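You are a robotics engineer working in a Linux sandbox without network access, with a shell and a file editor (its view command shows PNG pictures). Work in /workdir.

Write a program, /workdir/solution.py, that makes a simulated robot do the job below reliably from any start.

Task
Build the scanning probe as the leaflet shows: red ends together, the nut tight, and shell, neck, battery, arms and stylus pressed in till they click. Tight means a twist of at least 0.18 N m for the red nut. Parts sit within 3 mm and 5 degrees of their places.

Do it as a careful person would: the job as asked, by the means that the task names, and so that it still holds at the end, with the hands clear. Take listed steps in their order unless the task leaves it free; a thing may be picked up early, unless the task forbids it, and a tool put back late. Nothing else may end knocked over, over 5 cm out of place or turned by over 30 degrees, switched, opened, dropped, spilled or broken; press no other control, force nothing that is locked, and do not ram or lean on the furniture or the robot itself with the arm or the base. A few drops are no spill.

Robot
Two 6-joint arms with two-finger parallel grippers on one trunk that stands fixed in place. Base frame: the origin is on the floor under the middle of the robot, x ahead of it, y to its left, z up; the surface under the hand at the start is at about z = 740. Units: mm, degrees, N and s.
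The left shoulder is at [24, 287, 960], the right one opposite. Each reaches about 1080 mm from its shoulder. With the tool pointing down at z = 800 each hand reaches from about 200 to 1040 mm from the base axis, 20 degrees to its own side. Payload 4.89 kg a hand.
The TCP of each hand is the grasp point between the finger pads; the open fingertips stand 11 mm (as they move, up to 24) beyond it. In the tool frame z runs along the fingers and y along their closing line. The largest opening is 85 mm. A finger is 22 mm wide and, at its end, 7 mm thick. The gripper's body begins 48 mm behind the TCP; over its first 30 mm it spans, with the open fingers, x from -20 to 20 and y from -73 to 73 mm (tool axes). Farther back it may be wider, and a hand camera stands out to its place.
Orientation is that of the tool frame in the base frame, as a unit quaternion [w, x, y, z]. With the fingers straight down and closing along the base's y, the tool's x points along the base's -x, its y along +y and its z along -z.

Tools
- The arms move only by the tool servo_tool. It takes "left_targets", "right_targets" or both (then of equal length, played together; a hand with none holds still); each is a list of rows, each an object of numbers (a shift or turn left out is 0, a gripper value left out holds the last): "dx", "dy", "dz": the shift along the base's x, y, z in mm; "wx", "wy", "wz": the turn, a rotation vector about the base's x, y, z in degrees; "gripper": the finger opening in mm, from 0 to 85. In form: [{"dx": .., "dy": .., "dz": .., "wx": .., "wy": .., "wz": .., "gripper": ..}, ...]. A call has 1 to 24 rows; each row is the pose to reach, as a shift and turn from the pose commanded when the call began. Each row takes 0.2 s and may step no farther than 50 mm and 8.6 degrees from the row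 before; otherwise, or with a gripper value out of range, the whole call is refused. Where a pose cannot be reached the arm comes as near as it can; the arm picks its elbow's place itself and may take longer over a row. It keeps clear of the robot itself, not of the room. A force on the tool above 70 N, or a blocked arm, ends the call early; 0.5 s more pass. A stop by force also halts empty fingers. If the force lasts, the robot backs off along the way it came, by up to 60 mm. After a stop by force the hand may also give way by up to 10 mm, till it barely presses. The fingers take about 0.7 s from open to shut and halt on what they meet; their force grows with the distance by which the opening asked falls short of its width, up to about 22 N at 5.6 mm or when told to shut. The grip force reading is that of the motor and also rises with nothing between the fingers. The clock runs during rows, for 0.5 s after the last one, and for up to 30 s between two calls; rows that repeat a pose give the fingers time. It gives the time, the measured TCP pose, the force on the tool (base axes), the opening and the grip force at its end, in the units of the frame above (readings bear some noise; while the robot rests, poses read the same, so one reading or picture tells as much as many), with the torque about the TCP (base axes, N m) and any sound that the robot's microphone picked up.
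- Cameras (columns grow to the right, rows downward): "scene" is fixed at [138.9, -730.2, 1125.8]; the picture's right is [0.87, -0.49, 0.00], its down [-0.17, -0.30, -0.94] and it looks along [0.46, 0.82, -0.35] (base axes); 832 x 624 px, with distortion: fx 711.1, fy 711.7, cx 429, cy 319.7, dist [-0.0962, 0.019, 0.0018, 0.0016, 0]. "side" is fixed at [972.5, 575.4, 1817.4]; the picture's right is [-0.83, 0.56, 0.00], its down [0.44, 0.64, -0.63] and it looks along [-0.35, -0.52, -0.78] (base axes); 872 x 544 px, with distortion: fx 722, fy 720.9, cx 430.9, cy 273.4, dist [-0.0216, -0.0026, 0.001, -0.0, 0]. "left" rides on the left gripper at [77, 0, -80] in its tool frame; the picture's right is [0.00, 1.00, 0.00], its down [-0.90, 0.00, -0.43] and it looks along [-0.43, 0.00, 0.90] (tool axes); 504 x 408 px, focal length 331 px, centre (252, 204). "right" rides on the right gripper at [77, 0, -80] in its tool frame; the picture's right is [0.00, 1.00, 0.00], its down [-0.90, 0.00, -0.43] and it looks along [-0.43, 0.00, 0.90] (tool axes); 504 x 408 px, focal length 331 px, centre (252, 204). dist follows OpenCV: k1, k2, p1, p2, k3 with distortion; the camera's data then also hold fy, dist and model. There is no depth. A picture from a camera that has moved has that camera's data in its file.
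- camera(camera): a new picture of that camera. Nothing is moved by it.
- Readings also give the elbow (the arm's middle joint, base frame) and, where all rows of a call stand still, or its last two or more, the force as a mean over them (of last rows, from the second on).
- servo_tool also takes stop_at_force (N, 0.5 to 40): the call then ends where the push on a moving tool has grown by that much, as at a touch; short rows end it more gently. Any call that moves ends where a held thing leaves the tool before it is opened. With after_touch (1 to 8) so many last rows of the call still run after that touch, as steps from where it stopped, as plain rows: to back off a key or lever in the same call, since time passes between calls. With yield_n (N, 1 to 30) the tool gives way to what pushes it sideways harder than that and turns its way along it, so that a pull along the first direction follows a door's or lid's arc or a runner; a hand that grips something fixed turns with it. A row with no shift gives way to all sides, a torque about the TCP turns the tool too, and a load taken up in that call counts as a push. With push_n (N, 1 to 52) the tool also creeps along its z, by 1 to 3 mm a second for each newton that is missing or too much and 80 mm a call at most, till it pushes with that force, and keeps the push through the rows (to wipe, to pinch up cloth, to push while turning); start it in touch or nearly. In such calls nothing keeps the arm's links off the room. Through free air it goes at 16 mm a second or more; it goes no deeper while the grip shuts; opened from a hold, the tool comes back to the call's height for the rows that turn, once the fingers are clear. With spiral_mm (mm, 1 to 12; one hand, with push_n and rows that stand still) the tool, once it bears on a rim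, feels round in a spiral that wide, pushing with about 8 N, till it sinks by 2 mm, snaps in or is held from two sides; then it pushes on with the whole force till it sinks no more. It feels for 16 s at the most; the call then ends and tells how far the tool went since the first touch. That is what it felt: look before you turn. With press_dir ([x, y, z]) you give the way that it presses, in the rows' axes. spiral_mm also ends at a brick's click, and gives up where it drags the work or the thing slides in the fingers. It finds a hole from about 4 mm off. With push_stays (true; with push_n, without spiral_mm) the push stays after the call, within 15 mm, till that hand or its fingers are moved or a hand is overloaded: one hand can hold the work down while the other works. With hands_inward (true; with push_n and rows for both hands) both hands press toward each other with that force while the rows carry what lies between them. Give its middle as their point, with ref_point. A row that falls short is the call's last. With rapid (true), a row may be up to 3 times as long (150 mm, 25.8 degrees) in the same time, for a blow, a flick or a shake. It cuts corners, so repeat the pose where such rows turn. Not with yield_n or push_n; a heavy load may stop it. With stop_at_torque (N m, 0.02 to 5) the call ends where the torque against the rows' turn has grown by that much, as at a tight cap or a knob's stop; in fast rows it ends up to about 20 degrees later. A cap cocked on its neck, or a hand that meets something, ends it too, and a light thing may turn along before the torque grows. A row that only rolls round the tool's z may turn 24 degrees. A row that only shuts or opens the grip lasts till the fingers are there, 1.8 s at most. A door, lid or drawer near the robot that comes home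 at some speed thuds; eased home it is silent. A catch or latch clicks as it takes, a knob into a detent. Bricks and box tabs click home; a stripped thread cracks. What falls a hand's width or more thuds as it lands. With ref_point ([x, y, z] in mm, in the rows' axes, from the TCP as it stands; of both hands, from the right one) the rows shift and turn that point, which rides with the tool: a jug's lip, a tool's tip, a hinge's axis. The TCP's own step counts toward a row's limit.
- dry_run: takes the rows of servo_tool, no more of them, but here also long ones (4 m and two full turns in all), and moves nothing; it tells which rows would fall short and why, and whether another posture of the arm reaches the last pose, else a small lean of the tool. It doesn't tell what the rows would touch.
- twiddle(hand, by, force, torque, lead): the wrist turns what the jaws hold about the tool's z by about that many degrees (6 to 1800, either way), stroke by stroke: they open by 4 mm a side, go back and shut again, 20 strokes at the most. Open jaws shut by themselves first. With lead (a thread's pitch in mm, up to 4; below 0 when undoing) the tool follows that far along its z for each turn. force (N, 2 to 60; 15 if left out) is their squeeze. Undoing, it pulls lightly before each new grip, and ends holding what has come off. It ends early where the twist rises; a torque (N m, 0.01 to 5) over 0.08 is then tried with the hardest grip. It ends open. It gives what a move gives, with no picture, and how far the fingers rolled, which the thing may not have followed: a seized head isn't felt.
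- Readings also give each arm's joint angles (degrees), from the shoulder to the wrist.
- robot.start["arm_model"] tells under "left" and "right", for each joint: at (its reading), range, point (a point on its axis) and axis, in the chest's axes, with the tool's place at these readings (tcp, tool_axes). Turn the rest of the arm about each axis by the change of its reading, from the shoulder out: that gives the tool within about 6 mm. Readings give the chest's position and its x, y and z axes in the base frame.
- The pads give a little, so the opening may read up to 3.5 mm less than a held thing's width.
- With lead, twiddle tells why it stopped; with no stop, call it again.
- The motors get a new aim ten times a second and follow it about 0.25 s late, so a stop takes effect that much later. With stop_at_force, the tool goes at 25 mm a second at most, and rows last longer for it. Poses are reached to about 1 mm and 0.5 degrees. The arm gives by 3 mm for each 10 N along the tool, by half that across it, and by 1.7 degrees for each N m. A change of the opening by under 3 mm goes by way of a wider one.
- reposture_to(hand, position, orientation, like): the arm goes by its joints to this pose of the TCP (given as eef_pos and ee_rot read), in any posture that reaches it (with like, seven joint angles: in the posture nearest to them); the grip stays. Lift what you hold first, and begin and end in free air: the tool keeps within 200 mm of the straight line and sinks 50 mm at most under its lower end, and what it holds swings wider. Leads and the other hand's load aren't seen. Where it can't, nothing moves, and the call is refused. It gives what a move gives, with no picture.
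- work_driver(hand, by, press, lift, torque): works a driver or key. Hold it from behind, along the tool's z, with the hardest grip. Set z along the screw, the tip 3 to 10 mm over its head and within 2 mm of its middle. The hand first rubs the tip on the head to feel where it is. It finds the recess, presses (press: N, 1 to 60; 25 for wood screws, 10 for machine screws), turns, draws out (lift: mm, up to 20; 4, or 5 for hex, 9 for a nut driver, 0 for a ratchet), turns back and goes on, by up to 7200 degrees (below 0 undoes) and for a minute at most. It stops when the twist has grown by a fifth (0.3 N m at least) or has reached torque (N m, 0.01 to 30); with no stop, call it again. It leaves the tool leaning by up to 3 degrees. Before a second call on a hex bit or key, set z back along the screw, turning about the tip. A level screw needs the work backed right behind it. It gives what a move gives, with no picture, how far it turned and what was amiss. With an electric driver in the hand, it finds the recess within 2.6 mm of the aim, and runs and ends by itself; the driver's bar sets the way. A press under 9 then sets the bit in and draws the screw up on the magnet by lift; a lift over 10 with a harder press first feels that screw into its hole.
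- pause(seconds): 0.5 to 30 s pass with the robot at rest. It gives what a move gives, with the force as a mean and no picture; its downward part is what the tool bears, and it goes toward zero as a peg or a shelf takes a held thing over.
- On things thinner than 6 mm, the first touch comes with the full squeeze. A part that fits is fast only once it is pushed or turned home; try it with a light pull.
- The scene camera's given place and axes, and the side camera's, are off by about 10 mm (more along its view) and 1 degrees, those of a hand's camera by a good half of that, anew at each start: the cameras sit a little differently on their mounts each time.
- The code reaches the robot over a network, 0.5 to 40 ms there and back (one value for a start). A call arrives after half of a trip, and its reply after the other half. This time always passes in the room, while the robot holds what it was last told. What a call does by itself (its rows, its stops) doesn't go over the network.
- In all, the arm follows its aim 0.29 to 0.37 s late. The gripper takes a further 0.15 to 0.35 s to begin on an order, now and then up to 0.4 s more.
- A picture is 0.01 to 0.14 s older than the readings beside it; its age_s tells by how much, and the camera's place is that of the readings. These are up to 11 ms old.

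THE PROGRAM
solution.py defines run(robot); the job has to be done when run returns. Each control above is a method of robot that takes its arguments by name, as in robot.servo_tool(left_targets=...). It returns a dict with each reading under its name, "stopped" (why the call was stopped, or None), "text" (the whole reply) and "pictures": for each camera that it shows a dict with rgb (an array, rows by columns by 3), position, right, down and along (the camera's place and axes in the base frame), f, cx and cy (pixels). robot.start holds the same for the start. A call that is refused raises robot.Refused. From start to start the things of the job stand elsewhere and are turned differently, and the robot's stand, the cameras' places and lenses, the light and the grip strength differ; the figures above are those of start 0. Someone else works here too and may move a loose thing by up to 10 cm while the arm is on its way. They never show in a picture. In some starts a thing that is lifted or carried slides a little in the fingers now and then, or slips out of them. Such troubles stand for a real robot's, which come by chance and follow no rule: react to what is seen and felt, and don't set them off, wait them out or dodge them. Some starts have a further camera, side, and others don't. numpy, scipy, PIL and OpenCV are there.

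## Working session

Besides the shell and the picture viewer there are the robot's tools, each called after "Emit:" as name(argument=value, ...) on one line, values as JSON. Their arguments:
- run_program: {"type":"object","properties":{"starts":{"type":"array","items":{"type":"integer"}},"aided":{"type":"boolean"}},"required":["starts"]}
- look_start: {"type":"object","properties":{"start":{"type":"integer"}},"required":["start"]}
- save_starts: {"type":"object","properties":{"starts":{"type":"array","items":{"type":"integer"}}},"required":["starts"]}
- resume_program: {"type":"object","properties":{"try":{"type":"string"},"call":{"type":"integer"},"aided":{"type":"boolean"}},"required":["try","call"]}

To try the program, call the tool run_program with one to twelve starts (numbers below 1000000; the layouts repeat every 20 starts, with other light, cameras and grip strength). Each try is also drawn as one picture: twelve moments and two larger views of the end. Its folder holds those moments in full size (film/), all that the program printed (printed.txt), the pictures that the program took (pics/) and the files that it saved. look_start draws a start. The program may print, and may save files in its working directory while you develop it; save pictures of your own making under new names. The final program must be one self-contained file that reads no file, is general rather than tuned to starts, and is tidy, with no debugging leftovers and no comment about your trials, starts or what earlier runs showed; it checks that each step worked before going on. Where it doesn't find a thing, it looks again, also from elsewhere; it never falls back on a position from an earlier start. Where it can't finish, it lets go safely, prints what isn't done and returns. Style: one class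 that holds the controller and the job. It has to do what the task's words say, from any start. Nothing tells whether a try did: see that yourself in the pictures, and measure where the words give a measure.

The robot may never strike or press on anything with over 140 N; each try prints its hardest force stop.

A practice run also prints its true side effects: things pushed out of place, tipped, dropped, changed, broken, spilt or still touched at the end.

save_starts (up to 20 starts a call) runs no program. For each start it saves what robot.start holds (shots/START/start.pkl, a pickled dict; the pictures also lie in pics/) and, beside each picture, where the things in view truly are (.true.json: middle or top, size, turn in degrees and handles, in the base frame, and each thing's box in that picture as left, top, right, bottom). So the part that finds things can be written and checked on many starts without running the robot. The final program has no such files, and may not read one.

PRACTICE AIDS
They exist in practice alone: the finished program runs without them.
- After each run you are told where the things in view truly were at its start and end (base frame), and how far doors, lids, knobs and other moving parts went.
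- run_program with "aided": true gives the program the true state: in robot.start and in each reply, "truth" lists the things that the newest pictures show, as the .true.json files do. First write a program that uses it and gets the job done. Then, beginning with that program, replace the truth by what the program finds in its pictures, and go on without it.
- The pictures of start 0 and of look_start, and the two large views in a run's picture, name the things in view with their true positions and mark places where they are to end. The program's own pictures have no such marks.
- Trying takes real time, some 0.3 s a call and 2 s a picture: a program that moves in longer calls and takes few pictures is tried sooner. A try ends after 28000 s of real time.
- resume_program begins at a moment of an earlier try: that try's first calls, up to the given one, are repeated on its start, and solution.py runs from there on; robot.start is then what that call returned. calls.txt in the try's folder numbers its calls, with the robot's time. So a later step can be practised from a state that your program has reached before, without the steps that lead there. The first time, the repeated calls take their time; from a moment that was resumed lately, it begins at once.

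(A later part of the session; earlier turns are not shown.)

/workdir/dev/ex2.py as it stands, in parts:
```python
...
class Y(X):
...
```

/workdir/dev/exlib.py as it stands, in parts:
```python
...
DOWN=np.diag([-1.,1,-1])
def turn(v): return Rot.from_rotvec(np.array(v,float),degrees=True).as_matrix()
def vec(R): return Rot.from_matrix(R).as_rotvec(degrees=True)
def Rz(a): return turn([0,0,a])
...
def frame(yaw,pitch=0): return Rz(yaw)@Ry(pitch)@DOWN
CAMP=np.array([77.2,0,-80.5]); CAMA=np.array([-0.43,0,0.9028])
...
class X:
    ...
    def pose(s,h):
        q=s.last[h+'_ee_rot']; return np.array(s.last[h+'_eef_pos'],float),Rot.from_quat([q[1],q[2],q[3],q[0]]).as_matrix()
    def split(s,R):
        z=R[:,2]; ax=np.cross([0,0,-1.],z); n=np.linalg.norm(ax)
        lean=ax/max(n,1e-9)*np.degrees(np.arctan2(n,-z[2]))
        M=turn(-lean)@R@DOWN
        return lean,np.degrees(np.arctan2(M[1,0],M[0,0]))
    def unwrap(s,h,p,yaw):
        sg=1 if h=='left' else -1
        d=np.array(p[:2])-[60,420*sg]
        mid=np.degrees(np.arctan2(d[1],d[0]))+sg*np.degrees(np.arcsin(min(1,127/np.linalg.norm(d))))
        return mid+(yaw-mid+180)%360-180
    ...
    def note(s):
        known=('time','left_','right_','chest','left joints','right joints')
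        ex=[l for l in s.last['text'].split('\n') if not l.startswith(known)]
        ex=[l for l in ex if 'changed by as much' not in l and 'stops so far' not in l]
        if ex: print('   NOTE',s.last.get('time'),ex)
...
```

View /tmp/lay.png

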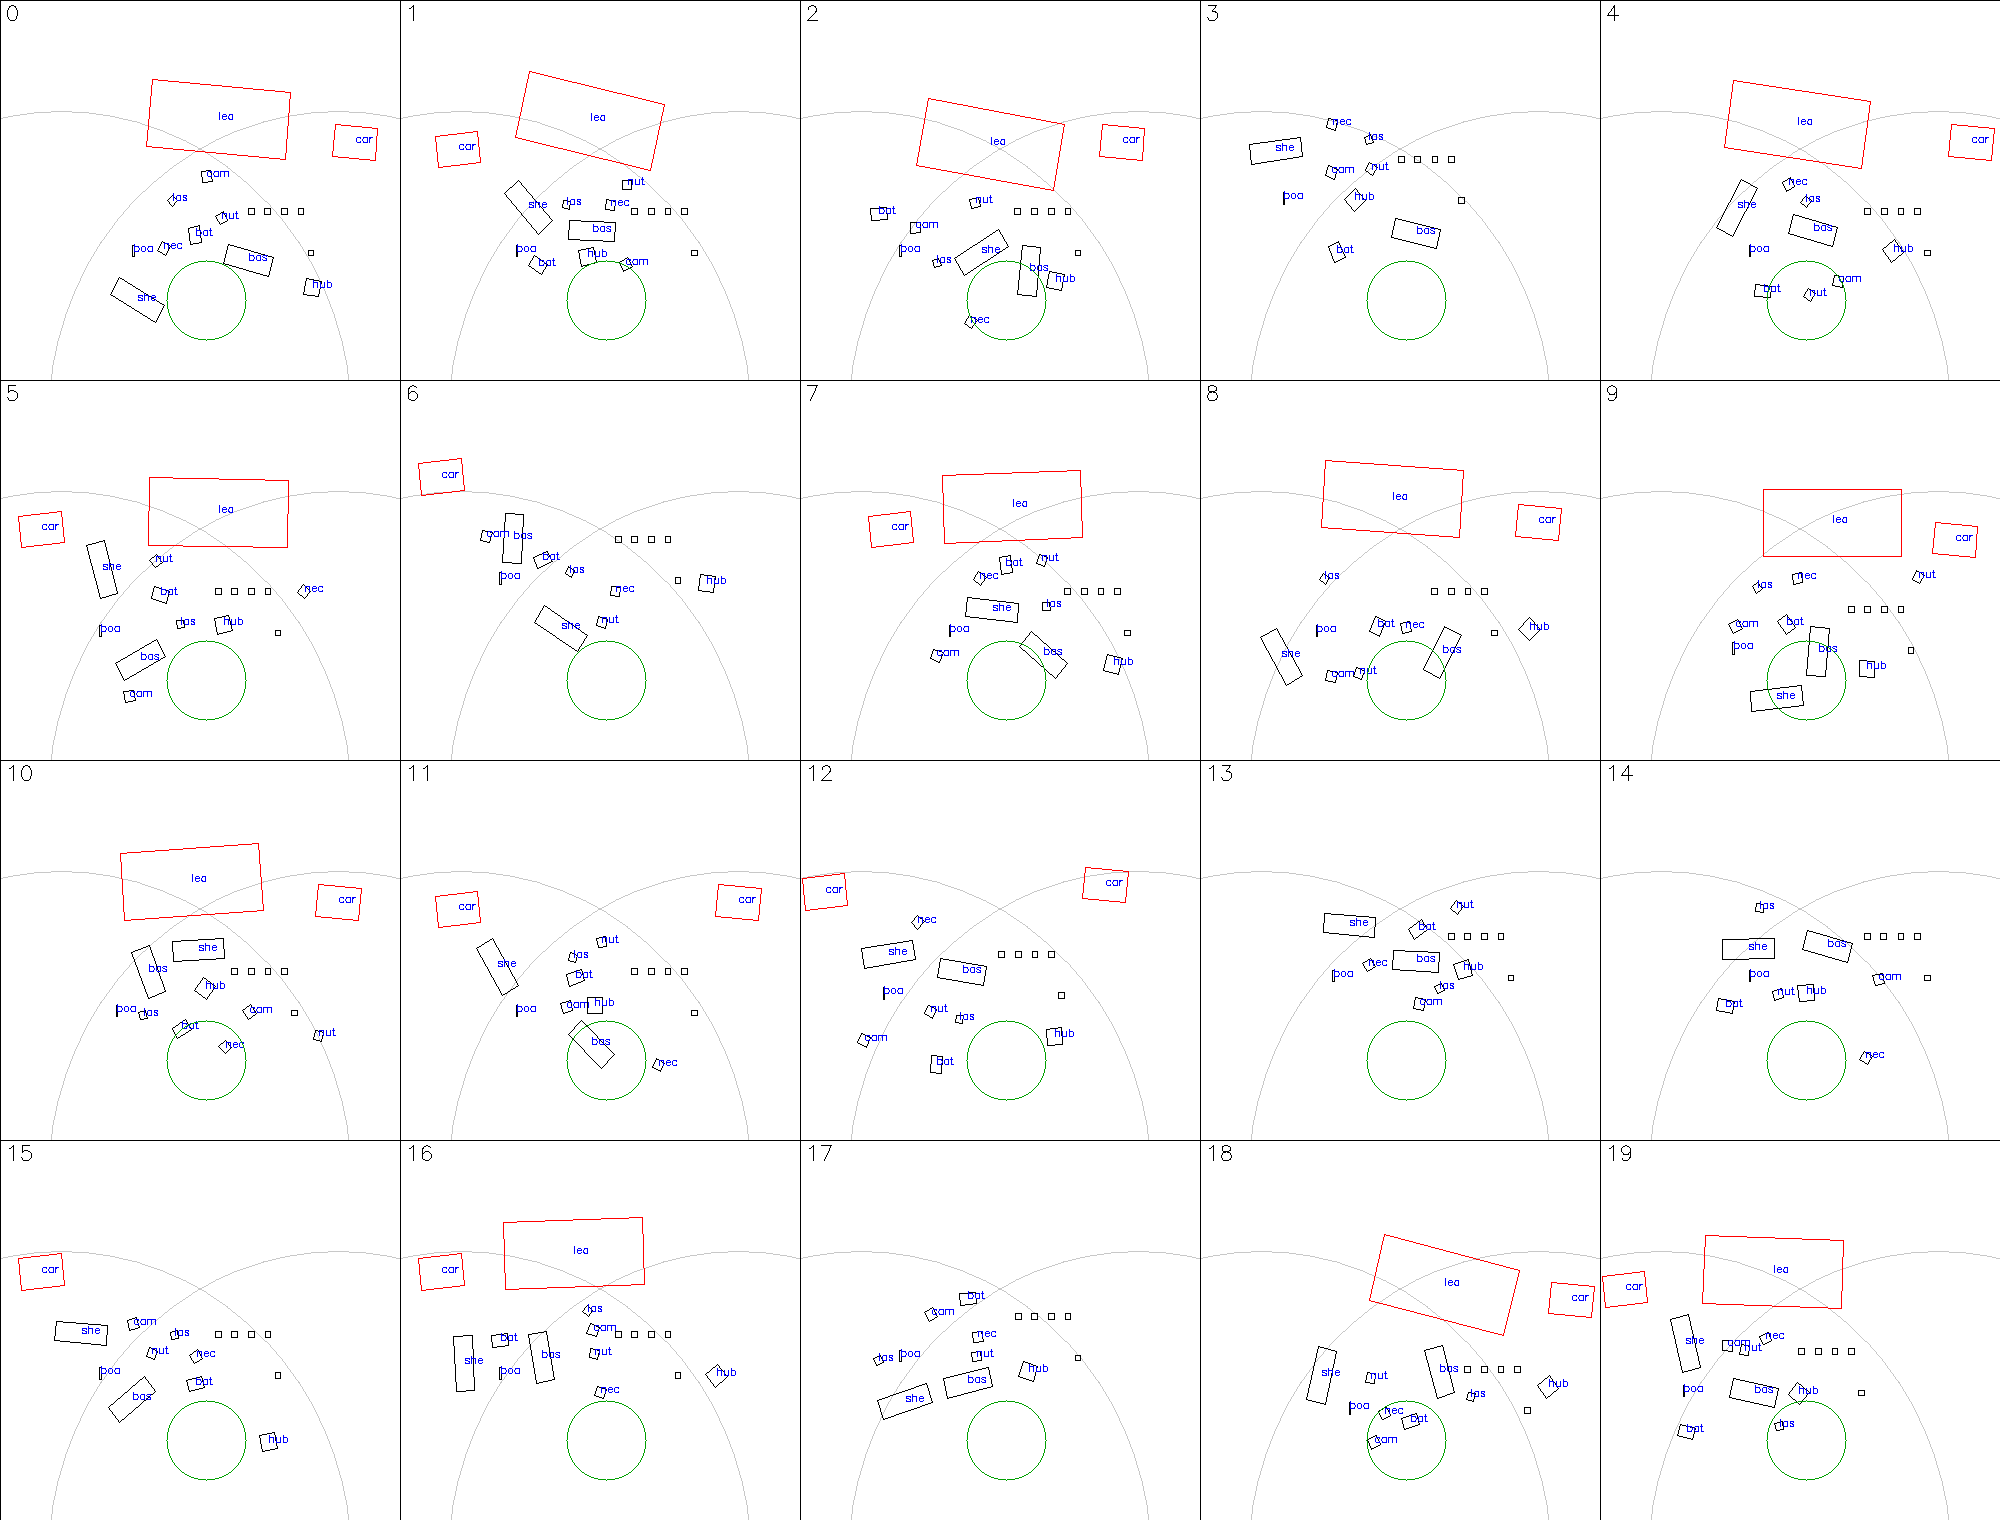

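```bash
cd /workdir; cat > solution.py <<'EOF'
import sys; sys.path.insert(0,'/workdir/dev')
from ex2 import *
def run(robot):
    x=Y(robot); T0=time.time(); H=('left','right'); print(T0%10000)
    def both(T,step=70,astep=18):
        P={}; n=1
        for h,(p,R) in zip(H,T):
            p0,R0=x.pose(h); l0,y0=x.split(R0); l1,y1=x.split(R); q=x.last[h+'_joint angles']
            yq=(q[6]-q[0])*(1 if h=='left' else -1); y0=yq+(y0-yq+180)%360-180; y1=x.unwrap(h,p,y1)
            n=max(n,int(np.ceil(max(np.linalg.norm(p-p0)/step,(np.linalg.norm(l1-l0)+abs(y1-y0))/astep)))); P[h]=(p0,R0,np.array(p,float),l0,l1,y0,y1)
        rows={h+'_targets':[{a:float(b) for a,b in zip(('dx','dy','dz','wx','wy','wz'),(*((p-p0)*t),*vec(turn(l0+(l1-l0)*t)@Rz(y0+(y1-y0)*t)@DOWN@R0.T)))} for t in list(np.arange(1,n+1)/n)+[1,1]] for h,(p0,R0,p,l0,l1,y0,y1) in P.items()}
        x.last=robot.servo_tool(rapid=True,**rows); x.note()
        for h,(p,R) in zip(H,T): print(h,x.last['time'],x.pose(h)[0]-p,vec(x.pose(h)[1]@R.T),round(time.time()-T0,1))
    truth=list(robot.start['truth']); k=0
    def shoot():
        nonlocal k
        for h in H:
            r=robot.camera(camera=h); P=r['pictures'][h]; truth.extend(r.get('truth',[]))
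            pickle.dump((P,{a:v for a,v in x.last.items() if a!='pictures'}),open(f's{k}_{h}.pkl','wb')); Image.fromarray(P['rgb']).save(f's{k}_{h}.png')
        k+=1
    for X_,yl,yr in ((700,330,-110),(700,110,-330),(480,110,-330),(480,330,-110)):
        both([([X_,yl,1050],frame(0,14)),([X_,yr,1050],frame(0,14))]); shoot()
    bd=np.array([t for t in truth if t['name']=='circuit board'][0]['centre']); st=bd+[10,-538,0]
    for yaw,pitch,d in ((0,0,200),(80,10,170),(-80,10,170)):
        T=[]
        for h,c in zip(H,(bd,st)):
            R=frame(yaw,pitch); T.append((c-d*(R@CAMA)-R@CAMP+[0,0,30],R))
        both(T); shoot()
    pickle.dump(truth,open('truth.pkl','wb')); print('real',time.time()-T0)
EOF
```

```text
(no output)
```

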